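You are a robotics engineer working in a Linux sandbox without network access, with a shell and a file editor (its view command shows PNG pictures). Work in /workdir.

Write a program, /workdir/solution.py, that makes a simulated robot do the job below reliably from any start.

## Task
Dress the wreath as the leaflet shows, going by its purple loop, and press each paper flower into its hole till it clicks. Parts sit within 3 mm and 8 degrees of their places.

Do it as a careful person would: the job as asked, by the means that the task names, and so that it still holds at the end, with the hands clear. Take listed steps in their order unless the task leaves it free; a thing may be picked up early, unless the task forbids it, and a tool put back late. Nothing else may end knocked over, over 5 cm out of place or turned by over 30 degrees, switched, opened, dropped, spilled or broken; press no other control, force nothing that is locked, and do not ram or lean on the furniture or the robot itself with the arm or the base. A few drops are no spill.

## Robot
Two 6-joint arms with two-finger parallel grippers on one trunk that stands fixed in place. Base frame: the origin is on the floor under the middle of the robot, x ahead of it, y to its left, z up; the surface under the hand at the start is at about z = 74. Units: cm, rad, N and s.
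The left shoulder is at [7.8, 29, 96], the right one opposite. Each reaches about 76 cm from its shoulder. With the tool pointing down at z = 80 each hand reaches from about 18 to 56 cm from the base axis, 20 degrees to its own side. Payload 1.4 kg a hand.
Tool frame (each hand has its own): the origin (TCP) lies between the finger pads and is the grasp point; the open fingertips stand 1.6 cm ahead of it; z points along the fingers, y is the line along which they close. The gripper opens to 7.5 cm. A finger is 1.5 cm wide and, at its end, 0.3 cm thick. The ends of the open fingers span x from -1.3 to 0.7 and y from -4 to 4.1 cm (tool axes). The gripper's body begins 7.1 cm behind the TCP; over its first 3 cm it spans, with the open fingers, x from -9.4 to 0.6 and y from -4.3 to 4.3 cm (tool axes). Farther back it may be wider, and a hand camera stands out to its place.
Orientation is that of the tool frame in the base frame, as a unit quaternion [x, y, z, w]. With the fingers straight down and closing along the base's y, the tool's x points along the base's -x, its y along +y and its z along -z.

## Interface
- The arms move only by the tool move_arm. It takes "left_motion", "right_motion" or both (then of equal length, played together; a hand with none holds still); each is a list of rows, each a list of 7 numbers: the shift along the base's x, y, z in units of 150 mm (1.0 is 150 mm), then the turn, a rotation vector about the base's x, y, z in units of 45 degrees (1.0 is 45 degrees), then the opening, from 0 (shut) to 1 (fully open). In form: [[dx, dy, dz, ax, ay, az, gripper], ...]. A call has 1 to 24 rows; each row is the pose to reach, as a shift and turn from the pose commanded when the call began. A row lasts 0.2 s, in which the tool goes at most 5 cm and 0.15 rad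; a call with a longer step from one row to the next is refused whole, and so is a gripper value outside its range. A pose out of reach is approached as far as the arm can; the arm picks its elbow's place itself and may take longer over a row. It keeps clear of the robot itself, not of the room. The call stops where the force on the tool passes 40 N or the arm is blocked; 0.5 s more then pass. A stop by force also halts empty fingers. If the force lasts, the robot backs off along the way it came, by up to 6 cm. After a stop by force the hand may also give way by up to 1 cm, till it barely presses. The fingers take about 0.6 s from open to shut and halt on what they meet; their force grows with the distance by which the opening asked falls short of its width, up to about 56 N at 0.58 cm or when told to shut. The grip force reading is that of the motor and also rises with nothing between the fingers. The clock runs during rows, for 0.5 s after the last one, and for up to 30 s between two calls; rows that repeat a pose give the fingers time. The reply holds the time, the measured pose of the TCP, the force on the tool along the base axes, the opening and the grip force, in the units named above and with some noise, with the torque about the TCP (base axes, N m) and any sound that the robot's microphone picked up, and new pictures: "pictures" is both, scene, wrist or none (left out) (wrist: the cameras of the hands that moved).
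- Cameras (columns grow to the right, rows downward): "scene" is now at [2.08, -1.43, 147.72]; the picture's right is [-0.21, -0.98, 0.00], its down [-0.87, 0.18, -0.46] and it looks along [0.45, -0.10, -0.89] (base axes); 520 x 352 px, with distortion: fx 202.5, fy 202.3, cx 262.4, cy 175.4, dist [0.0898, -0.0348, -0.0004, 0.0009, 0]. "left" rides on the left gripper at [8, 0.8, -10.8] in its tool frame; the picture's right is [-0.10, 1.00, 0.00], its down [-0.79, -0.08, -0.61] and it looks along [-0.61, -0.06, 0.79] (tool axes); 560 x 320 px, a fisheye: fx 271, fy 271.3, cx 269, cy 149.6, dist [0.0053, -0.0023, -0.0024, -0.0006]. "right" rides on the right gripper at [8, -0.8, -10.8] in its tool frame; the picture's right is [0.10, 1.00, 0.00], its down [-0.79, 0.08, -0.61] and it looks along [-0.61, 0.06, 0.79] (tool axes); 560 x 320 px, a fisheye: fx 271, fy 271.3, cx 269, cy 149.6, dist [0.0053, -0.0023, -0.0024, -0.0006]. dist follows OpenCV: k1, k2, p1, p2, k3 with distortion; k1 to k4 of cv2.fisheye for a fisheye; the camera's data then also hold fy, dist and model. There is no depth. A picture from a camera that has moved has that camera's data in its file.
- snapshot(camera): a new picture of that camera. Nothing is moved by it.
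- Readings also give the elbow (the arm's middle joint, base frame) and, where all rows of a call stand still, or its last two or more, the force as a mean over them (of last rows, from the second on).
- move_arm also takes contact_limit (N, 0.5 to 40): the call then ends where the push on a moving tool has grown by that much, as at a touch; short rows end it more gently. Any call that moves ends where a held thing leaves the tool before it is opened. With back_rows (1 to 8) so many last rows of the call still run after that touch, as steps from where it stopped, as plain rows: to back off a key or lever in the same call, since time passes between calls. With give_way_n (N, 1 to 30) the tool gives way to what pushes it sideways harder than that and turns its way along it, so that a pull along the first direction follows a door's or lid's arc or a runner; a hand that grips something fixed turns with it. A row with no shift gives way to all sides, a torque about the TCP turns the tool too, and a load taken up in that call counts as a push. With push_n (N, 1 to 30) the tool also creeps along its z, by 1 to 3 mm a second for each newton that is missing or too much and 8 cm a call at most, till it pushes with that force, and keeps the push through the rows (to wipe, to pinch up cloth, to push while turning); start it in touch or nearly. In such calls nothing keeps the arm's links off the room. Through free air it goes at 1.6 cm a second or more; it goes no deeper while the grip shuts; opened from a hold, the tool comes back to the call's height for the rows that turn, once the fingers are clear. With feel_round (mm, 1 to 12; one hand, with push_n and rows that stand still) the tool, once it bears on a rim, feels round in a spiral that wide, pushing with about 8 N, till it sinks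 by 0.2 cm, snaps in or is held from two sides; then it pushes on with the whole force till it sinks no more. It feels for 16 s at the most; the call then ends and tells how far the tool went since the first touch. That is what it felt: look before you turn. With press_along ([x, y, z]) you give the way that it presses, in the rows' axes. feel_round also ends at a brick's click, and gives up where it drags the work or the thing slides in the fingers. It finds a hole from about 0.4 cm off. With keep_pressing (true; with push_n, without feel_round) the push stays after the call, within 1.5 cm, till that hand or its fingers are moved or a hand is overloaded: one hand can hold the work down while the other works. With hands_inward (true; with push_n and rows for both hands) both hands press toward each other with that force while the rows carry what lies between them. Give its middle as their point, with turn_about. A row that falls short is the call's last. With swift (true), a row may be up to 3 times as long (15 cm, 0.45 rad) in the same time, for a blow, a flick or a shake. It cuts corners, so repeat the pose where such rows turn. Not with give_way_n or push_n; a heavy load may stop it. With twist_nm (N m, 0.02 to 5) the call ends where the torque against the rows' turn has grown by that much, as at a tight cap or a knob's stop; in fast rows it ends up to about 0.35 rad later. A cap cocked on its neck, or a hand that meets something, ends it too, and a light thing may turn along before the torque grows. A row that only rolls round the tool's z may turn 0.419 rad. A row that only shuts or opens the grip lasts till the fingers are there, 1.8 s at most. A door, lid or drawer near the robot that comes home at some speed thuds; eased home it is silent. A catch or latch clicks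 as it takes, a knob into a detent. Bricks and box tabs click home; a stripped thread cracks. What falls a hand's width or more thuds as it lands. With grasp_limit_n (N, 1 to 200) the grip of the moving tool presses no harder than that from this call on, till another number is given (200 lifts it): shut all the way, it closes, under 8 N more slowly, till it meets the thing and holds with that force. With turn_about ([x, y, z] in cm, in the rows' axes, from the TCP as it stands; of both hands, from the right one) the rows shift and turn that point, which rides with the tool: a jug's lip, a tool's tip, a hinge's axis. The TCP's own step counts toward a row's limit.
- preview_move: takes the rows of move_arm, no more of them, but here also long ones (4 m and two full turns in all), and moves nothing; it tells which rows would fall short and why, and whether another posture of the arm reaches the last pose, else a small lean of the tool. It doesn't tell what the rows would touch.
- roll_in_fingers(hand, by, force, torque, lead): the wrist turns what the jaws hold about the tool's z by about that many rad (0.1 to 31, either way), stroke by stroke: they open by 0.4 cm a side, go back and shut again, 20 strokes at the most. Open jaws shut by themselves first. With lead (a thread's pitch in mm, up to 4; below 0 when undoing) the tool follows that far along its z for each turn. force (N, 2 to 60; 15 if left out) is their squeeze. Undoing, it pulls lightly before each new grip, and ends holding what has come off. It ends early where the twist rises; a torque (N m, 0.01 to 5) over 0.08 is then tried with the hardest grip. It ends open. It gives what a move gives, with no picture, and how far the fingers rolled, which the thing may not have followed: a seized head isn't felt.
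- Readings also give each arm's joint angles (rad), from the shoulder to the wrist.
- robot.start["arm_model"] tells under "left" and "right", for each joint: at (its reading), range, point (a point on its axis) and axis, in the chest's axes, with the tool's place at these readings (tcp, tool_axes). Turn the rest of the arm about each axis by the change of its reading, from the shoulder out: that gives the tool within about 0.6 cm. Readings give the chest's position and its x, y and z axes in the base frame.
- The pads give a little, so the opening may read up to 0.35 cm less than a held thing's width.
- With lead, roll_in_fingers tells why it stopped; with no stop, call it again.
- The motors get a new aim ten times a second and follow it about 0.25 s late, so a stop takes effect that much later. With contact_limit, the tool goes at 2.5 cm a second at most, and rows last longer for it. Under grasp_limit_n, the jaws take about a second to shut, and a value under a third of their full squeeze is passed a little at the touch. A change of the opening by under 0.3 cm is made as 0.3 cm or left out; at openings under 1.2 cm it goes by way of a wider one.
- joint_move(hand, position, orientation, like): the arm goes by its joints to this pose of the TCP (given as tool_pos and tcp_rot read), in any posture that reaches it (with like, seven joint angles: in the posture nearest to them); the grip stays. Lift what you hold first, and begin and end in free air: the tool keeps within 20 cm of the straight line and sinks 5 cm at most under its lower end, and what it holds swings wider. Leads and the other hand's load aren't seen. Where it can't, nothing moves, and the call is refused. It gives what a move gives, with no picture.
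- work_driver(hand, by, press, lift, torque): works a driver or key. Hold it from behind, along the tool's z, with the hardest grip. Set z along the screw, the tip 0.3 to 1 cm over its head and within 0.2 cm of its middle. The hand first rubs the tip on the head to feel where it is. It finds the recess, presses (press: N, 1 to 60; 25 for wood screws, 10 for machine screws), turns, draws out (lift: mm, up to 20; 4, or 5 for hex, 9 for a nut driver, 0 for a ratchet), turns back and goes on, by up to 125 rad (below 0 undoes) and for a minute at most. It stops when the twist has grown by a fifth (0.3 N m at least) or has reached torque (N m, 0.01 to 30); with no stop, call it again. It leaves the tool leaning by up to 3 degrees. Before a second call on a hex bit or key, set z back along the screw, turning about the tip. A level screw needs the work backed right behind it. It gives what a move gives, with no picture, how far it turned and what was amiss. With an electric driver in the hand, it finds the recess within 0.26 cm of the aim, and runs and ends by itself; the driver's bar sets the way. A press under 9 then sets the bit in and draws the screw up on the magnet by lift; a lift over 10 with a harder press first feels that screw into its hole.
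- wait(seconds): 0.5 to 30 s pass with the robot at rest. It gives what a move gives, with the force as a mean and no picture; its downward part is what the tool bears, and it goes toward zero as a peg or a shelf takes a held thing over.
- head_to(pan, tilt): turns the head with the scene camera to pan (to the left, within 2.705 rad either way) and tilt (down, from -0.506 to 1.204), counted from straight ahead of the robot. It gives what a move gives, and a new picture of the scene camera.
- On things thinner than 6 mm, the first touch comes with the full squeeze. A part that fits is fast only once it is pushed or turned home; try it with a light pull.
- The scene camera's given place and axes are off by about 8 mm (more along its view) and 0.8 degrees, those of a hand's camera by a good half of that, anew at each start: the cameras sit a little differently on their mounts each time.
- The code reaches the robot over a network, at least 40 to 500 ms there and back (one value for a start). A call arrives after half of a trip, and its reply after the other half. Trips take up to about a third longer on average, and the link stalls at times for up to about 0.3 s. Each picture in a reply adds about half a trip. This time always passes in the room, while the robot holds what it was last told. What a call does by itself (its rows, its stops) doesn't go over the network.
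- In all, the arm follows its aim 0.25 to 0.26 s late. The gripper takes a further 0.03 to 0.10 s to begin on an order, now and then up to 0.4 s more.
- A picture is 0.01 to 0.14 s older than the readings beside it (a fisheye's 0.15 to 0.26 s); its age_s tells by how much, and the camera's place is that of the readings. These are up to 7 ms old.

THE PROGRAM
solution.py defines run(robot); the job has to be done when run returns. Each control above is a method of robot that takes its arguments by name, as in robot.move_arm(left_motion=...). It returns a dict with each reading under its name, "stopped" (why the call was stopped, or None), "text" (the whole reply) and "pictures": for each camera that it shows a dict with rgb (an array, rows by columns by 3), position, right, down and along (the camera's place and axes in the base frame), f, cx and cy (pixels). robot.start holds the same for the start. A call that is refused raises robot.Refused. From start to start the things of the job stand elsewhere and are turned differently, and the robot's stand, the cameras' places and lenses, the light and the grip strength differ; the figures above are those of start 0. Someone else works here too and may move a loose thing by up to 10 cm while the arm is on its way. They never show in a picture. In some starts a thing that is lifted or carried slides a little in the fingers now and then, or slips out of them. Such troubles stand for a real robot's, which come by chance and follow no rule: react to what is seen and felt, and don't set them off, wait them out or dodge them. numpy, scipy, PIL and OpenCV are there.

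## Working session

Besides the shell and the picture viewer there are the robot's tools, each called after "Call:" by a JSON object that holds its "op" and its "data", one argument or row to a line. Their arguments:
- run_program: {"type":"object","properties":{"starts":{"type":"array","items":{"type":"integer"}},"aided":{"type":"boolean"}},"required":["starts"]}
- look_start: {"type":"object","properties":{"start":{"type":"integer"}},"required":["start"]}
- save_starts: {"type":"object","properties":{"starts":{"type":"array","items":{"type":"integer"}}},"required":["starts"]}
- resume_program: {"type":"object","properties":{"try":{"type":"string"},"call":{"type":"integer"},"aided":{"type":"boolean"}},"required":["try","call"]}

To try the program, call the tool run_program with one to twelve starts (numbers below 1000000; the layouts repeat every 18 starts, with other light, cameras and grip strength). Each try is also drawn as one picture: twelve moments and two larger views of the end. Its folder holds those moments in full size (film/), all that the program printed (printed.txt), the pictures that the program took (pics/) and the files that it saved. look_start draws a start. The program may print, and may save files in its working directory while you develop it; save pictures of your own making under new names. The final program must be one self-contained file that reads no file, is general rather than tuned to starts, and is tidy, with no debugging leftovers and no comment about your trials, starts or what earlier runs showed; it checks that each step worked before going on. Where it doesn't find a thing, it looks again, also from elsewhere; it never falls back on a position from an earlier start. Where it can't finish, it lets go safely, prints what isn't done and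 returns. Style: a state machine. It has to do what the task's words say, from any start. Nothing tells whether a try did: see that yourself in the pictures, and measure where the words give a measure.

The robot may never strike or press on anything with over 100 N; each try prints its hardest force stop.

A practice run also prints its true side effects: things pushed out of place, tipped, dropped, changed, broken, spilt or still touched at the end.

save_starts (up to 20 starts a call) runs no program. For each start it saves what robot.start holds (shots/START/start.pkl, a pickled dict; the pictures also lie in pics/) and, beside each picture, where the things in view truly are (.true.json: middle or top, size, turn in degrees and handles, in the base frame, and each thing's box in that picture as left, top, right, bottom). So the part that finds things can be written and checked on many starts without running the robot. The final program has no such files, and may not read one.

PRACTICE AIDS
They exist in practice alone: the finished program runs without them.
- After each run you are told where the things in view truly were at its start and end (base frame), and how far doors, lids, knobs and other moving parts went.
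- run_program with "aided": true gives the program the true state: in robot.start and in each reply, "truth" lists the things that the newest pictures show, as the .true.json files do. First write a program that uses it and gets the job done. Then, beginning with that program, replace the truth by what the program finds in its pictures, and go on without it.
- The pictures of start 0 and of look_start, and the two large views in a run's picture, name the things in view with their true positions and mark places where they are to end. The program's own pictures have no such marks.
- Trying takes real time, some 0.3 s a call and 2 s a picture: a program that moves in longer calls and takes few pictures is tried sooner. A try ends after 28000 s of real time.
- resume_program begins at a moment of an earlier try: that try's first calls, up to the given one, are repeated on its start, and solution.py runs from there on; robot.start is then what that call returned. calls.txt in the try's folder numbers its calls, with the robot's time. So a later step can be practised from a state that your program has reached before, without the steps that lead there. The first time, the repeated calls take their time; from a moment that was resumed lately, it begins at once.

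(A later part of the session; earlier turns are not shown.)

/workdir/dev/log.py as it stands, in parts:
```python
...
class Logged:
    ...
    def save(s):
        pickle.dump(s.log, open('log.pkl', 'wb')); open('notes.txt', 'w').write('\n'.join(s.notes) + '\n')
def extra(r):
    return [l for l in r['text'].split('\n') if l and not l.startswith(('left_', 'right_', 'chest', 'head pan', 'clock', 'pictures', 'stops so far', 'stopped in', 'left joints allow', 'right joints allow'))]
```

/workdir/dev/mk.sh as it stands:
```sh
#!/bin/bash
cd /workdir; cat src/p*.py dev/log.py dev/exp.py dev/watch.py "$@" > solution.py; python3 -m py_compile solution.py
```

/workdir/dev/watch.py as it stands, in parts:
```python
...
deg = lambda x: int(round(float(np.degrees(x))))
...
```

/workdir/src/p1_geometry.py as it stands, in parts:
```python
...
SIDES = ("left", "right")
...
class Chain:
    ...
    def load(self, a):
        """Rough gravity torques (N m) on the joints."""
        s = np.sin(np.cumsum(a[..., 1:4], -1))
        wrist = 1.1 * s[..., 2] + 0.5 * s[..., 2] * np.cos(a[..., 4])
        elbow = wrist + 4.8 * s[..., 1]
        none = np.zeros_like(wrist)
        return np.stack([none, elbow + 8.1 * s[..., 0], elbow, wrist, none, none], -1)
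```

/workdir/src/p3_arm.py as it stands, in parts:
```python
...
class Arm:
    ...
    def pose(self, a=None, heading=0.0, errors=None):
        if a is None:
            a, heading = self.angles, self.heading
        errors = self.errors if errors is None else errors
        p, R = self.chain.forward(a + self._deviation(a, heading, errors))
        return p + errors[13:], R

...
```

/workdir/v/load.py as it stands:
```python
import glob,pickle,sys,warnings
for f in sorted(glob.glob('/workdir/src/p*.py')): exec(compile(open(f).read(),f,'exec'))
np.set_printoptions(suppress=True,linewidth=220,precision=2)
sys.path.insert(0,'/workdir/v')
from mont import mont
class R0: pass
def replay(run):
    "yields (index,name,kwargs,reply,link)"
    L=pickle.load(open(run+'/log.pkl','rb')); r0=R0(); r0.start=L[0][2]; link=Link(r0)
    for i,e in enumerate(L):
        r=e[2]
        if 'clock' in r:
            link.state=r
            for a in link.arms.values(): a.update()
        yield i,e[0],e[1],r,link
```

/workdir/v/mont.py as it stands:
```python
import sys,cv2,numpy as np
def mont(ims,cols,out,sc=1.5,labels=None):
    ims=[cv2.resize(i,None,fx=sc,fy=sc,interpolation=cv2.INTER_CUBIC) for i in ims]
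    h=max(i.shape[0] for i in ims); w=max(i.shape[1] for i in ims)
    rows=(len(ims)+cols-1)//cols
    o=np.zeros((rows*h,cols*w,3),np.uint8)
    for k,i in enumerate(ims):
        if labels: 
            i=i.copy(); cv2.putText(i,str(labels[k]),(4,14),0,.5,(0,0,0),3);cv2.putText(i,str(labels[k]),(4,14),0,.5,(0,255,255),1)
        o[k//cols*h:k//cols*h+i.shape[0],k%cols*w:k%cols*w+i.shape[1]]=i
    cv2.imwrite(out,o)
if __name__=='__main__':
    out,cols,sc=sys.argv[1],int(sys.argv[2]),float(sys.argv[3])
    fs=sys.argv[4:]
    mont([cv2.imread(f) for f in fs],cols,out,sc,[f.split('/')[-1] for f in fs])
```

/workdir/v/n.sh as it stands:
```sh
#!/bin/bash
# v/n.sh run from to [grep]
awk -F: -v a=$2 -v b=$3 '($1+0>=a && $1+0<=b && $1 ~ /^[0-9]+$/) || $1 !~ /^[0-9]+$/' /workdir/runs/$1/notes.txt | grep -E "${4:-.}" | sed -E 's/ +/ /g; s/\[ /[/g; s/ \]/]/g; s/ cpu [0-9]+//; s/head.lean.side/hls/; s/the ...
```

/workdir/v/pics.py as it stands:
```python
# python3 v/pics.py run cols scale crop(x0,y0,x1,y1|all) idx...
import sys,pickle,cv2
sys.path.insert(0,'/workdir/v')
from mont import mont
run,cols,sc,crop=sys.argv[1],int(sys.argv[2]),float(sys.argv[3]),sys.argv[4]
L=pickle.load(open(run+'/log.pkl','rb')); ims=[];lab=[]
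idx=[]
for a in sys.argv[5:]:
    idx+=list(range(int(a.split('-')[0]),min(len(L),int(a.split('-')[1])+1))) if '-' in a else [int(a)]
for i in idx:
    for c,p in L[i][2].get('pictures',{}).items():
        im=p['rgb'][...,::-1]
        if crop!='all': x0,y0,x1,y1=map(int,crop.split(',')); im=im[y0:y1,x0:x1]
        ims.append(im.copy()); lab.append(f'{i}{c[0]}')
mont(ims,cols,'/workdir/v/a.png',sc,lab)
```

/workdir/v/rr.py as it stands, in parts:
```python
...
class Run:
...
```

```bash
cd /workdir; cat > v/calls.py <<'E'
# python3 v/calls.py run a b [run a b ...]
exec(open('/workdir/v/rr.py').read())
A=sys.argv[1:]
for name,a,b in zip(A[::3],map(int,A[1::3]),map(int,A[2::3])):
    r=Run(name); print('==',name)
    for i in range(a,b+1):
        n,k,rep=r.L[i]; sd=next((s for s in SIDES if s+'_motion' in k),k.get('hand') or k.get('camera'))
        if sd not in SIDES: print(i,n,sd); continue
        ang,h,o=r.meta[i][sd]; p,M=r.arms[sd].pose(ang,h); m=k.get(sd+'_motion')
        print(i,n[:5],sd[0],len(m) if m else '', 'g%.2f'%m[-1][6] if m else '','p',p.round(1),'lean',deg(np.arccos(-M[2,2])),'o',o,rep.get(sd+'_gripper_force'),'F',rep.get(sd+'_wrist_force'),'ang',np.degrees(ang).round().astype(int),(rep.get('stopped') or '')[:60])
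E
python3 v/calls.py 014_start7 160 164 014_start3 101 105 014_start4 204 210 014_start2 51 55 014_start4 130 134 | sed -E 's/ +/ /g'
```

```text
== 014_start7
160 snaps r p [ 30. -49.8 82.5] lean 31 o 6.82 None F None ang [-56 45 78 81 -21 33] 
161 move_ r 2 g0.99 p [ 30.1 -49.6 82.5] lean 31 o 7.49 0.2 F [3.0, -6.9, -2.4] ang [-55 45 78 81 -20 34] 
162 move_ r 10 g0.99 p [ 30.4 -47.8 77.8] lean 33 o 7.49 0.0 F [-2.4, -1.7, 7.9] ang [-53 50 83 71 -23 35] 
163 move_ r 3 g1.00 p [ 30.4 -47.8 77.8] lean 33 o 7.49 0.0 F [-2.6, -2.1, 7.9] ang [-53 50 83 71 -23 35] 
164 move_ r 8 g1.00 p [ 30.6 -47.9 84.9] lean 33 o 7.49 0.1 F [1.1, 1.0, -3.8] ang [-54 40 81 83 -23 35] 
== 014_start3
101 snaps l p [27. 43.3 82.4] lean 30 o 6.29 None F None ang [ 45 41 85 82 12 -19] 
102 move_ l 2 g0.76 p [26.7 43. 82.4] lean 31 o 5.7 0.0 F [3.4, 4.7, -3.2] ang [ 44 41 86 82 12 -20] 
103 move_ l 10 g0.76 p [25.9 41.1 77.9] lean 32 o 5.7 0.1 F [-1.3, 4.2, 11.9] ang [ 43 46 92 73 13 -21] 
104 move_ l 3 g0.91 p [25.9 41.1 78. ] lean 33 o 6.81 0.1 F [0.1, 0.5, -0.1] ang [ 44 46 92 73 13 -20] 
105 move_ l 8 g0.91 p [26. 41.2 84.9] lean 32 o 6.81 0.1 F [0.9, -0.1, -3.3] ang [ 44 36 90 85 14 -21] 
== 014_start4
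204 move_ l 14 g1.00 p [30.2 22.5 83.6] lean 32 o 7.46 0.0 F [5.4, -1.2, -0.4] ang [ -5 1 124 49 32 82] 
205 snaps l p [30.2 22.5 83.6] lean 32 o 7.46 None F None ang [ -5 1 124 49 32 82] 
206 move_ l 7 g1.00 p [30.8 22.4 83.8] lean 32 o 7.46 0.1 F [-6.6, 0.6, 0.1] ang [ -5 8 117 59 32 98] 
207 move_ l 10 g1.00 p [29.9 20.9 77.6] lean 32 o 7.46 0.1 F [0.9, 1.2, 3.4] ang [ -9 17 125 40 32 94] 
208 move_ l 7 g0.00 p [29.9 20.8 77.5] lean 32 o 0.0 0.1 F [-2.2, 1.2, 3.2] ang [ -9 17 125 40 32 94] 
209 move_ l 3 g0.15 p [29.8 20.8 77.5] lean 32 o 1.09 0.1 F [1.8, 1.3, 2.0] ang [ -9 17 125 40 32 94] 
210 move_ l 8 g0.15 p [29.9 20.9 84.6] lean 32 o 1.09 0.1 F [-1.1, -0.9, -4.2] ang [ -9 5 118 59 32 94] 
== 014_start2
51 snaps r p [ 37.1 -38.5 81.6] lean 40 o 6.89 None F None ang [ 9 39 97 60 37 -69] 
52 move_ r 4 g0.98 p [ 38.3 -38.2 81.8] lean 41 o 7.31 0.1 F [-6.0, -0.1, 3.6] ang [ 9 43 88 68 36 -62] 
53 move_ r 10 g0.98 p [ 37.6 -39.5 78.1] lean 41 o 7.28 0.0 F [0.0, 6.8, 20.4] ang [ 7 48 91 60 37 -64] 
54 move_ r 3 g1.00 p [ 37.6 -39.5 78.1] lean 41 o 7.25 0.0 F [0.9, 7.8, 19.9] ang [ 7 48 91 60 37 -64] 
55 move_ r 9 g1.00 p [ 37.9 -39.3 85.2] lean 41 o 7.31 0.0 F [-0.8, 0.1, -3.5] ang [ 7 37 89 72 37 -64] 
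== 014_start4
130 snaps r p [ 61.4 -38.9 82.7] lean 26 o 7.49 None F None ang [-9 61 34 61 9 30] 
131 move_ r 5 g0.99 p [ 61.1 -38.3 82.5] lean 28 o 7.49 0.1 F [8.5, -1.0, -1.2] ang [-6 60 37 60 16 39] 
132 move_ r 10 g0.99 p [ 62.8 -38.9 77.7] lean 29 o 7.49 0.2 F [-11.5, 3.4, 5.2] ang [-7 67 33 55 16 40] 
133 move_ r 3 g1.00 p [ 63.1 -39.1 77.3] lean 30 o 7.49 0.1 F [-10.5, 2.4, 2.7] ang [-7 68 33 54 16 40] 
134 move_ r 8 g1.00 p [ 63.1 -39. 84.4] lean 30 o 7.49 0.0 F [0.5, 0.1, -3.1] ang [-7 65 24 66 16 40] 
```

```bash
cd /workdir; cat > /tmp/g.py <<'E'
exec(open('/workdir/v/rr.py').read())
r=Run('014_start4')
for i,(n,k,rep) in enumerate(r.L):
    if (i<62 or 195<i<217) and rep.get('truth'):
        print(i,n,k.get('camera'),[(t['centre'],t['tilt']) for t in rep['truth'] if ('chrys' in t['name'] or 'hydra' in t['name']) and (t['centre'][1]<-20 if i<62 else t['centre'][0]<40)]) if n=='snapshot' and i>40 else 0
print(r.L[208][2]['text'][-300:])
E
python3 /tmp/g.py; W=150 v/n.sh 014_start4 44 60; python3 v/pics.py runs/014_start4 2 1.2 all 44 60 205 213
```

```text
42 snapshot scene [([67.8, -36.9, 76.2], 0), ([61.3, -37.3, 76.6], 0)]
43 snapshot scene [([67.8, -36.9, 76.2], 0), ([61.3, -37.3, 76.6], 0)]
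44 snapshot scene [([67.8, -36.9, 76.2], 0), ([61.3, -37.3, 76.6], 0)]
46 snapshot right [([67.8, -36.9, 76.2], 0), ([61.3, -37.3, 76.6], 0)]
48 snapshot right [([67.8, -36.9, 76.2], 0), ([61.3, -37.3, 76.6], 0)]
50 snapshot right [([67.8, -36.9, 76.2], 0), ([61.3, -37.3, 76.6], 0)]
55 snapshot right [([67.8, -36.9, 76.2], 0), ([61.3, -37.3, 76.6], 0)]
61 snapshot scene [([74.4, -35.9, 76.2], 180), ([62.7, -39.0, 75.6], 56)]
198 snapshot scene [([30.2, 20.6, 76.2], 0)]
200 snapshot left [([30.2, 20.6, 76.2], 0)]
202 snapshot left [([30.2, 20.6, 76.2], 0)]
205 snapshot left [([30.2, 20.6, 76.2], 0)]
213 snapshot scene [([4.6, 25.4, 1.6], 58)]
215 snapshot left [([4.8, 25.5, 1.4], 52)]
t angles: [-1.251, -0.106, 0.0, 1.738, 1.26, 1.566, -0.002]
right_elbow: [5.7, -29.18, 122.3]
left joints allow a turn about the tool's z of: [0.349, -4.014]
chest position: [-0.0, 0.0, 96.02]
chest axes: [[1.0, 0.0, 0.0], [0.0, 1.0, 0.0], [0.0, 0.0, 1.0]]
head pan, tilt: [-0.002, 1.051]
heard: thud
 [89.7 37.3 1.49 13.83 7.36 84.]
 [89.56 -50.82 1. 3.87 6.82 84.]]
44: seated 0 missing 0 ring [43.77 -5.25 1.61] boards []
44: INSPECT clock 80.3 right red [30. -40.5 76.8] ? tries 0 hole None
48: fit t 59 [30.13 -41.88 75.83] slip [0.02 -0.02 -0.] like 1.03
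48: locate True 2 red [30.2 -41.9 75.7] t63 az175 tries 0.25 centre [31.3 -41.9 75.2] truth rose [31.3, -41.7, 75.2] t63
48: PLAN clock 92.9 right red [30.2 -41.9 75.7] t63 az175 tries 0.25 hole None
48: grasp left cost 41.56 hls [-104, 56, 23] [5.77 -0.47 1.17] slant 67 skew -39 gap -0.25 33
48: grasp right cost 6.52 hls [-4, -5, -1] [7.36 0.02 0.75] slant -68 skew 0 gap 0.81 1
48: TAKE clock 92.9 right red [30.2 -41.9 75.7] t63 az175 tries 0.25 hole None
50: fit t 59 [30.11 -41.87 75.83] slip [-0.03 0.03 -0.01] like 1.03
50: locate True 3 red [30.1 -41.8 75.7] t63 az175 tries 0.25 centre [31.2 -41.9 75.2] truth rose [31.3, -41.7, 75.2] t63
50: grasp right cost 6.52 hls [-5, -5, 0] [7.27 -0. 0.73] slant -68 skew -1 gap 0.85 1
54: CARRY clock 110.9 right red [30.1 -41.8 75.7] t63 az175 tries 0.25 hole None
55: hold waist [-0.01 -0. 0.61] slant -68 skew 0 tip [-3.34 0.02 1.98] -> waist [-0.34 -0.07 0.32] slant -79 skew -7 tip [-3.85 0.34 1.03] o 3.6 tilt 
55: LAY_DOWN clock 110.9 right red [30.1 -41.8 75.7] t63 az175 tries 0.25 hole 3
55: lay 1.09 [40.23 -36.4 75.92] tilt 60 az 87
59: SURVEY clock 124.2 right red [40.2 -36.4 75.8] t63 az87 tries 0.5 hole 3
```

View /workdir/v/a.png

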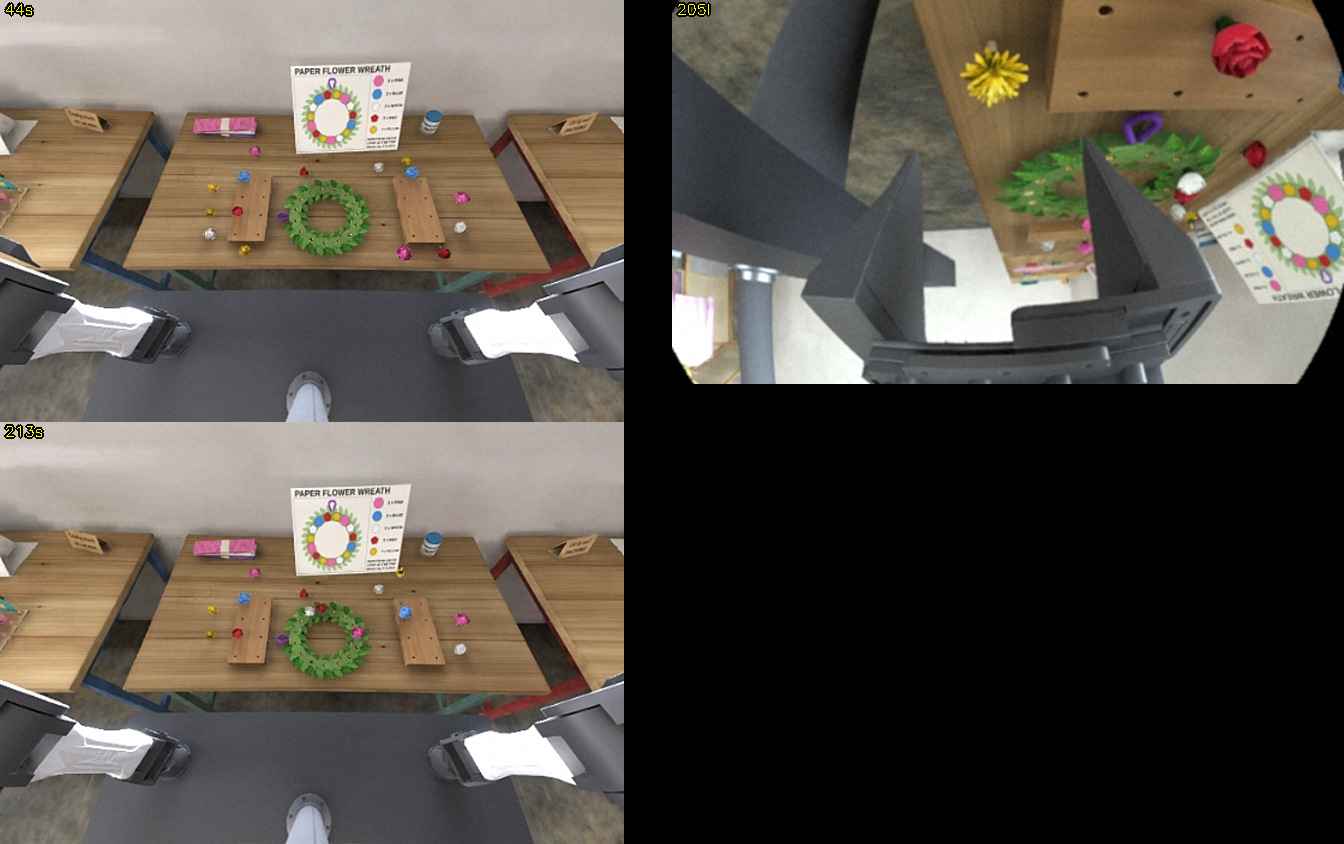

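```bash
cd /workdir; cat > dev/e11.py <<'E'
def run(robot):
    R = Logged(robot); L = pickle.load(open('/workdir/runs/014_start4/log.pkl', 'rb'))
    def see(tag):
        r = R.snapshot(camera='left'); print(tag, [(t['centre'], t['tilt']) for t in r['truth'] if 'chrys' in t['name'] and t['centre'][0] < 40])
    see('after descent')
    k = dict(L[208][1]); print(k['left_motion'][0], len(k['left_motion']))
    k['left_motion'] = k['left_motion'][:1]
    for g in (0.85, 0.75, 0.65, 0.55, 0):
        k['left_motion'][0][6] = g
        r = R.move_arm(**k); print(g, r['left_opening'], extra(r)); see(g)
    R.save()
E
dev/mk.sh dev/e11.py
```

```text
(no output)
```

Call:
{"op": "resume_program", "data": {
  "try": "014_start4",
  "call": 207,
  "aided": true
}}

```text
start 4: the program ran to its end; ended at 456 s after 11 calls; force stops 0; side effects: wreath mum1 is still touched; picture: runs/015_start4/film.png
truly, at the start (base frame, cm): leafy wreath ring middle [43.8, -4.1, 75.2], turned 2.0 degrees; peony head middle [71.8, 22.8, 76.5], turned -41.0 degrees; rose head middle [39.2, -50.2, 75.2], turned -104.0 degrees; chrysanthemum head middle [67.8, -36.9, 76.2], turned 25.0 degrees; hydrangea head middle [58.1, 24.7, 77.4], turned -90.0 degrees; rose head middle [31.3, -41.7, 75.2], turned -4.0 degrees; rose head middle [36.4, 33.9, 75.2], turned 76.0 degrees; peony head middle [29.4, -28.6, 76.5], turned 140.0 degrees; chrysanthemum head middle [30.2, 20.6, 76.2], turned -91.0 degrees; rose head middle [43.3, 24.7, 77.1], turned -90.0 degrees; hydrangea head middle [61.3, -37.3, 76.6], turned -91.0 degrees; rose head middle [66.6, -26.5, 75.2], turned -21.0 degrees; chrysanthemum head middle [54.2, 35.6, 76.2], turned -12.0 degrees; peony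 head middle [50.2, -52.1, 76.5], turned -138.0 degrees; rose head middle [63.2, 2.4, 75.2], turned -94.0 degrees; chrysanthemum head middle [43.7, 34.1, 76.2], turned -19.0 degrees
truly, at the end (base frame, cm): leafy wreath ring middle [43.7, -4.0, 75.2], turned 2.0 degrees; peony head middle [71.8, 22.8, 76.5], turned -41.0 degrees; rose head middle [39.2, -50.2, 75.2], turned -104.0 degrees; chrysanthemum head middle [74.4, -35.9, 76.2], turned 173.0 degrees; hydrangea head middle [58.1, 24.7, 77.4], turned -90.0 degrees; rose head middle [54.5, -3.5, 76.8], turned -137.0 degrees; rose head middle [52.9, 0.8, 76.8], turned 134.0 degrees; peony head middle [44.3, -15.8, 77.0], turned 79.0 degrees; chrysanthemum head middle [30.3, 21.7, 75.6], turned -84.0 degrees; rose head middle [43.3, 24.7, 77.1], turned -90.0 degrees; hydrangea head middle [52.5, -33.8, 77.8], turned 20.0 degrees; rose head middle [66.6, -26.5, 75.2], turned -21.0 degrees; peony head middle [50.2, -52.1, 76.5], turned -138.0 degrees; rose head middle [63.2, 2.4, 75.2], turned -94.0 degrees; flower block middle [47.0, 21.0, 75.1], turned -90.0 degrees
after descent [([30.2, 20.6, 76.2], 0)]
[0.0, 0.0, 0.0, 0.0, 0.0, 0.0, 0.0] 7
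0.85 6.3 []
0.85 [([30.2, 20.6, 76.2], 0)]
0.75 5.68 []
0.75 [([30.2, 20.6, 76.2], 0)]
0.65 4.92 []
0.65 [([29.4, 20.9, 75.7], 41)]
0.55 4.36 []
0.55 [([29.9, 21.2, 75.5], 51)]
0 2.84 []
0 [([30.3, 21.7, 75.6], 56)]
```

```bash
cd /workdir && wc -l src/*.py && cat src/p1_geometry.py src/p2_camera.py src/p3_arm.py
```

```text
  201 src/p1_geometry.py
  125 src/p2_camera.py
  187 src/p3_arm.py
   91 src/p4_wreath.py
  119 src/p5_flowers.py
  160 src/p6_survey.py
  211 src/p7_world.py
  235 src/p8_plan.py
  389 src/p9_job.py
 1718 total
import functools
import itertools
import re
from collections import namedtuple
from dataclasses import dataclass

import numpy as np
import cv2
from scipy.optimize import least_squares
from scipy.spatial.transform import Rotation

SIDES = ("left", "right")
UP = np.array([0.0, 0.0, 1.0])
RANDOM = np.random.default_rng(0)

# Sizes of the work, in cm.
TABLE_Z = 74.0
PLATE_TOP = 87.3
RING_TOP = TABLE_Z + 1.9
RING_RADIUS = 10.8
HOLES = 15
EYELET_WIDTH = 1.3
PEG = 1.4
BOARD_TOP = TABLE_Z + 2.2
BOARD_HALF = np.array([13.5, 6.0])
BOARD_PITCH = 7.5

# Profiles are rows of height over the peg's tip and radius.
PEG_PROFILE = np.array([[0, 0.12], [0.15, 0.21], [0.35, 0.27], [1.0, 0.27]])
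COLLAR_PROFILE = np.array([[1.47, 0.59], [1.75, 0.6]])
CALYX_PROFILE = np.array([[PEG, 0.45], [2.4, 0.93]])

# A kind of flower: its bloom as seen, the height and width of the bloom's widest ring, its whole height,
# and the tilts at which it lies on its peg and on its side.
Kind = namedtuple("Kind", "bloom waist width height lying sideways")
ROSE = Kind(np.array([[2.24, 0.94], [3.33, 1.72], [3.92, 1.75], [4.53, 0.72]]), 3.6, 3.8, 4.7, 1.1, 1.76)
KINDS = {"red": ROSE, "white": ROSE,
         "pink": Kind(np.array([[2.53, 1.32], [3.03, 2.08], [3.88, 2.28], [4.9, 0.95]]), 3.5, 4.7, 5.0, 0.98, 1.9),
         "blue": Kind(np.array([[2.48, 1.49], [3.46, 2.17], [4.3, 2.04], [5.1, 1.03]]), 3.6, 4.5, 5.2, 0.98, 1.9),
         "yellow": Kind(np.array([[2.32, 1.57], [2.5, 1.72], [3.35, 1.46], [4.15, 0.76]]), 3.15, 3.8, 4.4, 0.91, 1.99)}

# Colours as their shares of red and blue, once the table's wood has been brought to WOOD.
WOOD = np.array([153.0, 125.0, 86.0])
TINTS = {"pink": (0.45, 0.33), "blue": (0.22, 0.45), "yellow": (0.50, 0.08), "red": (0.63, 0.20),
         "white": (0.335, 0.325), "purple": (0.33, 0.44), "green": (0.31, 0.21),
         "wood": (0.425, 0.235), "shade": (0.49, 0.18)}

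FINGERTIPS = np.array([[0.3, -3.9, 1.65], [0.3, 3.9, 1.65]])  # in the tool frame, fully open


# ---------------------------------------------------------------- geometry

def rot(axis, angle):
    """Rotation matrices about a coordinate axis (0, 1 or 2)."""
    angle = np.asarray(angle, float)
    i, j = (axis + 1) % 3, (axis + 2) % 3
    R = np.zeros(angle.shape + (3, 3))
    R[..., axis, axis] = 1
    R[..., i, i] = R[..., j, j] = np.cos(angle)
    R[..., j, i] = np.sin(angle)
    R[..., i, j] = -np.sin(angle)
    return R


def turn(vector):
    return Rotation.from_rotvec(vector).as_matrix()


def apply(R, v):
    return (R @ np.asarray(v, float)[..., None])[..., 0]


def norm(v):
    return np.linalg.norm(v, axis=-1)


def unit(v):
    return v / np.maximum(norm(v), 1e-9)[..., None]


def wrap(angle):
    return (angle + np.pi) % (2 * np.pi) - np.pi


def bearing(v):
    return np.arctan2(v[..., 1], v[..., 0])


def grid(*axes):
    return [a.ravel() for a in np.meshgrid(*axes, indexing="ij")]


def lifted(xy, z):
    return np.concatenate([xy, np.broadcast_to(np.asarray(z, float)[..., None], xy.shape[:-1] + (1,))], -1)


def placed(pose, xy):
    """Points of a flat thing, for poses given as x, y and yaw."""
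    return pose[..., None, :2] + xy @ rot(2, -pose[..., 2])[..., :2, :2]


def circle(radii, count):
    radius, angle = grid(radii, np.arange(count) * 2 * np.pi / count)
    return np.c_[radius * np.cos(angle), radius * np.sin(angle)]


def search(cost, low, high, count=1500):
    """The cheapest parameters between two bounds, and their cost. The cost takes a row for each candidate."""
    low, high = np.array(low, float), np.array(high, float)
    x = RANDOM.uniform(low, high, (count, len(low)))
    for spread, kept in ((0.08, 30), (0.04, 15), (0.015, 8), (0.005, 4), (0.002, 2)):
        best = x[np.argsort(cost(x))[:kept]]
        x = np.repeat(best, 40, 0)
        x = np.vstack([best, np.clip(x + spread * (high - low) * RANDOM.normal(size=x.shape), low, high)])
    costs = cost(x)
    return x[costs.argmin()], costs.min()


def stance(heading, lean):
    """Tool axes with a level closing line. The fingers lean toward the heading; the camera trails."""
    return rot(2, heading) @ rot(1, np.pi - np.asarray(lean))


def hand_parts(opening):
    """Corners of the two fingers and of the palm, in the tool frame."""
    finger = np.array([[0.8, 0, 1.7], [0.8, 0.3, 1.7], [-0.5, 0, 1.7], [-0.5, 0.3, 1.7], [0.8, 1.7, -4], [0.8, 1.9, -7],
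                       [0.8, 0, -7], [-7, 0, -5.5], [-7, 1.7, -5.5]]) + [0, opening / 2, 0]
    return [finger, finger * [1, -1, 1], np.stack(grid([-9.4, 0.8], [-5.5, 0, 5.5], [-11, -6.1]), -1)]


class Chain:
    """Closed-form kinematics of one arm, for arrays of poses.

    The six angles are: heading, shoulder, elbow and wrist pitch, wrist swing, roll."""

    USED = [0, 1, 3, 4, 5, 6]

    def __init__(self, start, side):
        model = start["arm_model"][side]
        chest, axes = np.array(start["chest position"]), np.array(start["chest axes"]).T
        point = np.array(model["point"])[self.USED] @ axes.T + chest
        axis = np.array(model["axis"])[self.USED] @ axes.T
        R = Rotation.from_matrix(axes @ np.array(model["tool_axes"]).T).as_matrix()
        wrist = point[5] + axis[5] * ((point[4] - point[5]) @ axis[5])
        self.base = np.r_[point[0, :2], point[1, 2]]
        self.offset = norm(point[1] - self.base)
        self.tool = R.T @ (axes @ np.array(model["tcp"]) + chest - wrist)
        heading = bearing(wrist - self.base)
        plane = rot(2, heading)
        links = np.diff(np.vstack([point[1:4], wrist]), axis=0) @ plane
        self.lengths = np.hypot(links[:, 0], links[:, 2])
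        upper, fore, _ = np.arctan2(links[:, 0], links[:, 2])
        pitch, swing, roll = self._wrist_angles(plane.T @ R)
        at = np.array([heading, upper, fore - upper, pitch - fore, swing, roll])
        own_axes = np.array([UP] + [plane[:, 1]] * 3 + [(plane @ rot(1, pitch))[:, 0], R[:, 2]])
        self.sign = np.sign((own_axes * axis).sum(1))
        self.zero = at - self.sign * np.array(model["at"])[self.USED]
        self.limits = np.sort(np.array(model["range"])[self.USED] * self.sign[:, None] + self.zero[:, None])
        self.limits[2, 0] = 0.15  # a straight elbow is singular

    @staticmethod
    def _wrist_angles(M):
        return (np.arctan2(M[..., 0, 2], M[..., 2, 2]) % (2 * np.pi),
                -np.arcsin(np.clip(M[..., 1, 2], -1, 1)), np.arctan2(M[..., 1, 0], M[..., 1, 1]))

    def angles(self, readings):
        return np.array(readings)[self.USED] * self.sign + self.zero

    def joints(self, a):
        """Places of the elbow, the wrist's pitch joint and the wrist's centre."""
        pitch = np.cumsum(a[..., 1:4], -1)
        r = self.offset + np.cumsum(self.lengths * np.sin(pitch), -1)
        z = np.cumsum(self.lengths * np.cos(pitch), -1)
        return self.base + np.stack([r * np.cos(a[..., :1]), r * np.sin(a[..., :1]), z], -1)

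    def forward(self, a):
        R = rot(2, a[..., 0]) @ rot(1, a[..., 1:4].sum(-1)) @ rot(0, a[..., 4]) @ rot(2, a[..., 5])
        return self.joints(a)[..., 2, :] + R @ self.tool, R

    def inverse(self, p, R):
        w = p - R @ self.tool - self.base
        heading = bearing(w)
        pitch, swing, roll = self._wrist_angles(rot(2, -heading) @ R)
        l1, l2, l3 = self.lengths
        r = norm(w[..., :2]) - self.offset - l3 * np.sin(pitch)
        z = w[..., 2] - l3 * np.cos(pitch)
        elbow = np.arccos(np.clip((r * r + z * z - l1 * l1 - l2 * l2) / (2 * l1 * l2), -1, 1))
        upper = np.arctan2(r, z) - np.arctan2(l2 * np.sin(elbow), l1 + l2 * np.cos(elbow))
        return np.stack([heading, upper, elbow, pitch - upper - elbow, swing, roll], -1)

    def room(self, a):
        """Angle left to the nearest joint limit; negative out of reach."""
        return np.minimum(a - self.limits[:, 0], self.limits[:, 1] - a).min(-1)

    def load(self, a):
        """Rough gravity torques (N m) on the joints."""
        s = np.sin(np.cumsum(a[..., 1:4], -1))
        wrist = 1.1 * s[..., 2] + 0.5 * s[..., 2] * np.cos(a[..., 4])
        elbow = wrist + 4.8 * s[..., 1]
        none = np.zeros_like(wrist)
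        return np.stack([none, elbow + 8.1 * s[..., 0], elbow, wrist, none, none], -1)


# ---------------------------------------------------------------- pictures

def balance(rgb):
    """Scale the channels so that the table's wood has one colour in every picture."""
    sample = rgb[::3, ::3].reshape(-1, 3) + 0.5
    red, blue = sample[:, 0] / sample[:, 1], sample[:, 2] / sample[:, 1]
    wood = (red > 1.08) & (red < 1.6) & (blue > 0.48) & (blue < 0.8) & (sample[:, 1] > 40)
    if wood.sum() < 200:
        return rgb.astype(np.float32)
    seen = np.array([np.median(red[wood]), 1, np.median(blue[wood])]) * np.median(sample[wood, 1])
    return (rgb * WOOD / seen).astype(np.float32)


def tints(rgb):
    """How much each pixel belongs to each named colour."""
    rgb = cv2.GaussianBlur(rgb, (0, 0), 0.6)
    total = rgb.sum(-1) + 15
    chroma = (rgb[..., ::2] + 5) / total[..., None]
    off = chroma[..., None, :] - np.array(list(TINTS.values()), np.float32)
    far = (off * off).sum(-1) + off.sum(-1) ** 2
    share = np.exp((far.min(-1, keepdims=True) - far) / 0.004)
    shares = dict(zip(TINTS, np.moveaxis(share / share.sum(-1, keepdims=True), -1, 0)))
    dark = np.clip((290 - total) / 80, 0, 1)
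    straw = np.clip((0.21 - chroma[..., 1]) / 0.025, 0, 1) * np.clip((0.46 - chroma[..., 0]) / 0.02, 0, 1) * (1 - dark)
    wood = shares["wood"] + shares.pop("shade")
    shares.update(white=shares["white"] * np.clip((total - 130) / 120, 0, 1), calyx=shares["green"] * dark,
                  yellow=shares["yellow"] + straw * wood, wood=(1 - straw) * wood)
    return shares


def sample(image, pixels):
    flat = pixels.reshape(-1, pixels.shape[-2], 2).astype(np.float32)
    return cv2.remap(image, flat, None, cv2.INTER_LINEAR).reshape(pixels.shape[:-1] + image.shape[2:])


class View:
    """A picture with its lens and the best known pose of its camera."""

    def __init__(self, picture, arm=None):
        self.rgb = balance(picture["rgb"])
        self.focal = np.array([picture["f"], picture["fy"]])
        self.centre = np.array([picture["cx"], picture["cy"]])
        self.dist = np.array(picture["dist"])
        self.fisheye = picture["model"] == "fisheye"
        self.position = np.array(picture["position"], float)
        self.axes = np.array([picture["right"], picture["down"], picture["along"]], float).T
        self.arm = arm
        if arm:
            self.angles, self.heading, self.opening = arm.angles, arm.heading.copy(), arm.opening
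            self.place()

    def place(self):
        self.position, self.axes = self.arm.camera(self.angles, self.heading)

    def tints(self):
        return tints(self.rgb)

    def clear(self):
        """1 where the picture shows the room, 0 where the camera's own hand may be."""
        mask = np.ones(self.rgb.shape[:2], np.float32)
        if self.arm:
            place, axes = self.arm.camera_mount()
            for part in hand_parts(self.opening):
                hull = cv2.convexHull(self.pixels((part - place) @ axes).astype(np.int32))
                cv2.fillConvexPoly(mask, hull, 0)
        return cv2.erode(mask, np.ones((7, 7)))

    def _distort(self, xy):
        r2, k = (xy * xy).sum(-1, keepdims=True), self.dist
        if self.fisheye:
            return xy * (1 + r2 * (k[0] + r2 * (k[1] + r2 * (k[2] + r2 * k[3]))))
        return xy * (1 + r2 * (k[0] + r2 * k[1])) + 2 * xy * (xy @ k[[3, 2]])[..., None] + r2 * k[[3, 2]]

    def pixels(self, v):
        """Pixels of points given in the camera's axes."""
        if self.fisheye:
            r = np.maximum(norm(v[..., :2]), 1e-9)
            xy = v[..., :2] * (np.minimum(np.arctan2(r, v[..., 2]), 1.6) / r)[..., None]
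        else:
            xy = np.clip(v[..., :2] / np.maximum(v[..., 2:], 1e-3), -1.5, 1.5)
        return self._distort(xy) * self.focal + self.centre

    def project(self, points):
        return self.pixels((points - self.position) @ self.axes)

    def rays(self, pixels):
        """Unit rays through pixels, in the base frame."""
        seen = (np.asarray(pixels, float) - self.centre) / self.focal
        xy = seen.copy()
        for _ in range(8):
            xy += seen - self._distort(xy)
        r = norm(xy)[..., None]
        v = np.concatenate([xy * np.sinc(r / np.pi), np.cos(r)] if self.fisheye else [xy, np.ones_like(r)], -1)
        return unit(v) @ self.axes.T

    def on_level(self, pixels, z):
        d = self.rays(pixels)
        return self.position + d * (z - self.position[2]) / np.minimum(d[..., 2:], -0.02)

    def inside(self, pixels, margin=0):
        size = np.array(self.rgb.shape[1::-1])
        return ((pixels >= margin) & (pixels < size - 1 - margin)).all(-1)


def find_eyelets(view):
    """Pixels of the round brass islands in the wreath's green."""
    zoom = 3
    r, g, b = cv2.split(cv2.resize(cv2.GaussianBlur(view.rgb, (0, 0), 0.5), None, fx=zoom, fy=zoom, interpolation=cv2.INTER_CUBIC))
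    green = (g - r > 0.05 * (g + r + 10)) & (g > 1.15 * b)
    count, labels, stats, centres = cv2.connectedComponentsWithStats((~green).astype(np.uint8), connectivity=4)
    found = []
    for i in range(1, count):
        x, y, w, h, area = stats[i]
        if not 60 < area < 9000 or min(w, h) < 5 or min(x, y) == 0 or x + w == r.shape[1] or y + h == r.shape[0]:
            continue
        spread = np.sqrt(np.linalg.eigvalsh(np.cov(np.nonzero(labels[y:y + h, x:x + w] == i))))
        pixel = (centres[i] - 1) / zoom
        width = 4 * spread[1] / zoom / view.focal[0] * norm(view.on_level(pixel, RING_TOP) - view.position)
        if area > 0.95 * 4 * np.pi * spread.prod() and 0.75 < width / EYELET_WIDTH < 1.35:
            found.append(pixel)
    return np.array(found).reshape(-1, 2)


# ---------------------------------------------------------------- arms

class Arm:
    """One arm: calibrated kinematics, and motions that allow for the joints' friction."""

    SAG = np.radians([0, 0.04, 0.25, 0.4, 0, 0])  # per N m
    PLAY = np.radians([0.12, 0.03, 0, 0, 0.1, 0.09])
    # Spread of what calibration finds: joint zeros, camera shift, camera turn, elbow sag, shift of the whole arm.
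    SPREAD = np.r_[0.01, 0.007, 0.012, 0.05, 0.04, 0.04, [0.5] * 3, [0.01] * 3, 0.0012, [2.0] * 3]
    STIFFNESS = np.array([80, 80, 80, 10, 10, 10.0])  # N m per rad
    FULL_OPENING = 7.5

    def __init__(self, link, side):
        self.link, self.side = link, side
        self.chain = Chain(link.state, side)
        self.sense = 1 if side == "left" else -1
        self.errors = np.zeros(len(self.SPREAD))
        self.heading = np.zeros(6)  # the way in which each joint last moved
        self.landing = np.array([0, 0, 0, 0.017, 0.013, 0])  # how far short of their command the wrist joints stop
        self.failures = []  # angles at which something went wrong
        self.angles = self.command = self.chain.angles(self.reading("joint angles"))
        self.grip = min(1.0, self.opening / self.FULL_OPENING)
        p, R = self.chain.forward(self.angles)
        view = View(link.state["pictures"][side])
        self.mount = R.T @ (view.position - p), Rotation.from_matrix(R.T @ view.axes).as_matrix()

    def reading(self, name):
        return self.link.state[f"{self.side}_{name}"]

    @property
    def opening(self):
        return self.reading("opening")

    def update(self):
        angles = self.chain.angles(self.reading("joint angles"))
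        self.heading += np.clip((angles - self.angles) / 0.003, -2, 2) * (np.abs(angles - self.angles) > 0.0015)
        self.heading, self.angles = np.clip(self.heading, -1, 1), angles

    # True poses from read angles, and back.

    def _deviation(self, a, heading, errors):
        sag = self.SAG + np.array([0, 0, errors[12], 0, 0, 0])
        return errors[:6] + sag * (self.chain.load(a) - [0, 8, 5, 0, 0, 0]) - self.PLAY * heading

    def pose(self, a=None, heading=0.0, errors=None):
        if a is None:
            a, heading = self.angles, self.heading
        errors = self.errors if errors is None else errors
        p, R = self.chain.forward(a + self._deviation(a, heading, errors))
        return p + errors[13:], R

    def solve(self, p, R):
        a = self.chain.inverse(p - self.errors[13:], R)
        return a - self._deviation(a, 0.0, self.errors)

    def camera_mount(self, errors=None):
        errors = self.errors if errors is None else errors
        return self.mount[0] + errors[6:9], turn(errors[9:12]) @ self.mount[1]

    def camera(self, a, heading=0.0, errors=None):
        p, R = self.pose(a, heading, errors)
        place, axes = self.camera_mount(errors)
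        return p + R @ place, R @ axes

    # Motions.

    def _lead(self, a, way):
        """How far the command has to be ahead of joints that move this way."""
        load = self.chain.load(a)[1]
        friction = np.array([0.006, 0.005 + 0.0022 * abs(load), 0.017, 0.015, 0.014, 0.012])
        return friction * way - [0, 0.0007 * load - 0.003, 0.004, 0, 0, 0]

    def send(self, commands, rest=0, **options):
        """Play commanded joint angles as rows. False where the robot cut the motion short."""
        rows = [self.command]
        for a in commands:
            a = np.clip(a, self.chain.limits[:, 0] + 0.01, self.chain.limits[:, 1] - 0.01)
            p, R = self.chain.forward(np.linspace(rows[-1], a, 9))
            size = max(norm(np.diff(p, axis=0)).max() / 4.6,
                       Rotation.from_matrix(R[1:] @ R[:-1].transpose(0, 2, 1)).magnitude().max() / 0.14)
            rows.extend(np.linspace(rows[-1], a, max(1, int(np.ceil(8 * size))) + 1)[1:])
        rows = np.array(rows[1:] + rows[-1:] * rest)
        for part in np.array_split(rows, -(-len(rows) // 24)):
            p0, R0 = self.chain.forward(self.command)
            p, R = self.chain.forward(part)
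            motion = np.c_[(p - p0) / 15, Rotation.from_matrix(R @ R0.T).as_rotvec() / (np.pi / 4),
                           np.full(len(p), self.grip)]
            reply = self.link.call("move_arm", **{f"{self.side}_motion": motion.tolist()}, **options)
            self.command = part[-1]
            if reply["stopped"] or "out of reach" in reply["text"]:
                self.resume()
                return False
        return True

    def resume(self):
        """Give the robot an absolute pose, so that the commanded one is known again."""
        p, R = self.chain.forward(self.angles)
        self.command = self.angles
        try:
            self.link.call("joint_move", hand=self.side, position=p.tolist(),
                           orientation=Rotation.from_matrix(R).as_quat().tolist())
        except self.link.robot.Refused:
            pass

    def follow(self, path, rest=0, **options):
        """Lead the joints through these angles, one row each."""
        path = np.vstack([self.angles, path])
        way, commands = np.zeros(6), []
        for i in range(1, len(path)):
            ahead = path[min(i + 2, len(path) - 1)] - path[max(0, min(i - 1, len(path) - 4))]
            way = np.where(np.abs(ahead) > 0.001, np.sign(ahead), way)
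            if i == 1:
                commands.append(path[0] + self._lead(path[0], way))
            commands.append(path[i] + self._lead(path[i], way))
        return self.send(commands, rest, **options)

    def go(self, a, via=(), rest=0):
        """Through joint space, at full speed but for the last bit."""
        last = a - (via[-1] if len(via) else self.angles)
        return self.follow([*via, a - last * min(0.3, 0.03 / max(np.abs(last).max(), 1e-6)), a], rest)

    def line(self, p, R=None, step=1.0, rest=0, **options):
        """Move the tool along a straight line, by this much a row."""
        p0, R0 = self.pose(self.angles)
        R = R0 if R is None else R
        swing = Rotation.from_matrix(R @ R0.T).as_rotvec()
        t = np.linspace(0, 1, 2 + int(max(norm(p - p0), 20 * norm(swing)) / step))[1:, None]
        path = self.solve(p0 + t * (p - p0), turn(t * swing) @ R0)
        return self.chain.room(path).min() > -0.05 and self.follow(path, rest, **options)

    def jacobian(self, point):
        """How a point of the tool moves with each joint, in cm per rad."""
        p, R = self.pose()
        moved = self.pose(self.angles + 1e-4 * np.eye(6), self.heading)
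        return (moved[0] + moved[1] @ point - p - R @ point).T / 1e-4

    def land(self, change, tolerance, tries=7):
        """Turn the two wrist joints exactly. They stick, so each try backs off and comes in anew."""
        goal = self.angles + change - self.PLAY * (self.heading - 1)
        bias = self.landing
        for _ in range(tries):
            off = np.abs(goal - self.angles) > tolerance
            off[[0, 1, 2, 5]] = False
            if not off.any():
                break
            rest = self.angles + self._lead(self.angles, 0)
            aim = np.where(off, goal + bias, rest)
            self.send([aim - 0.05 * off, aim - 0.05 * off, aim - 0.02 * off, aim - 0.008 * off, aim], rest=1)
            bias += 0.4 * off * np.clip(goal - self.angles, -0.008, 0.008)
        return goal - self.angles

    def dip(self, angle, rest=0):
        """Turn the shoulder alone."""
        way = np.sign(angle) * np.eye(6)[1]
        return self.send(self.angles + self._lead(self.angles, way) + np.outer(np.linspace(0, abs(angle), 5), way), rest)

    def press(self, point, forces, rest=0):
        """Command the joints so far ahead that a point of the tool, which cannot move, pushes with these forces."""
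        J = self.jacobian(point) / 100
        return self.send([self.angles + force @ J / self.STIFFNESS for force in forces], rest)

    def set_grip(self, opening, rest=3, **options):
        self.grip = float(np.clip(opening / self.FULL_OPENING, 0, 1))
        return self.send([self.command], rest, **options)

    def look(self):
        return View(self.link.call("snapshot", camera=self.side)["pictures"][self.side], self)


class Link:
    """The robot's controls, with its latest readings and what it has heard."""

    def __init__(self, robot):
        self.robot, self.state = robot, robot.start
        self.clicks = 0
        self.arms = {side: Arm(self, side) for side in SIDES}

    def call(self, control, **arguments):
        reply = getattr(self.robot, control)(**arguments)
        if "clock" in reply:
            self.state = reply
            self.clicks += bool(re.search(r"heard:.*(snap|click)", reply["text"]))
            for arm in self.arms.values():
                arm.update()
        return reply
```

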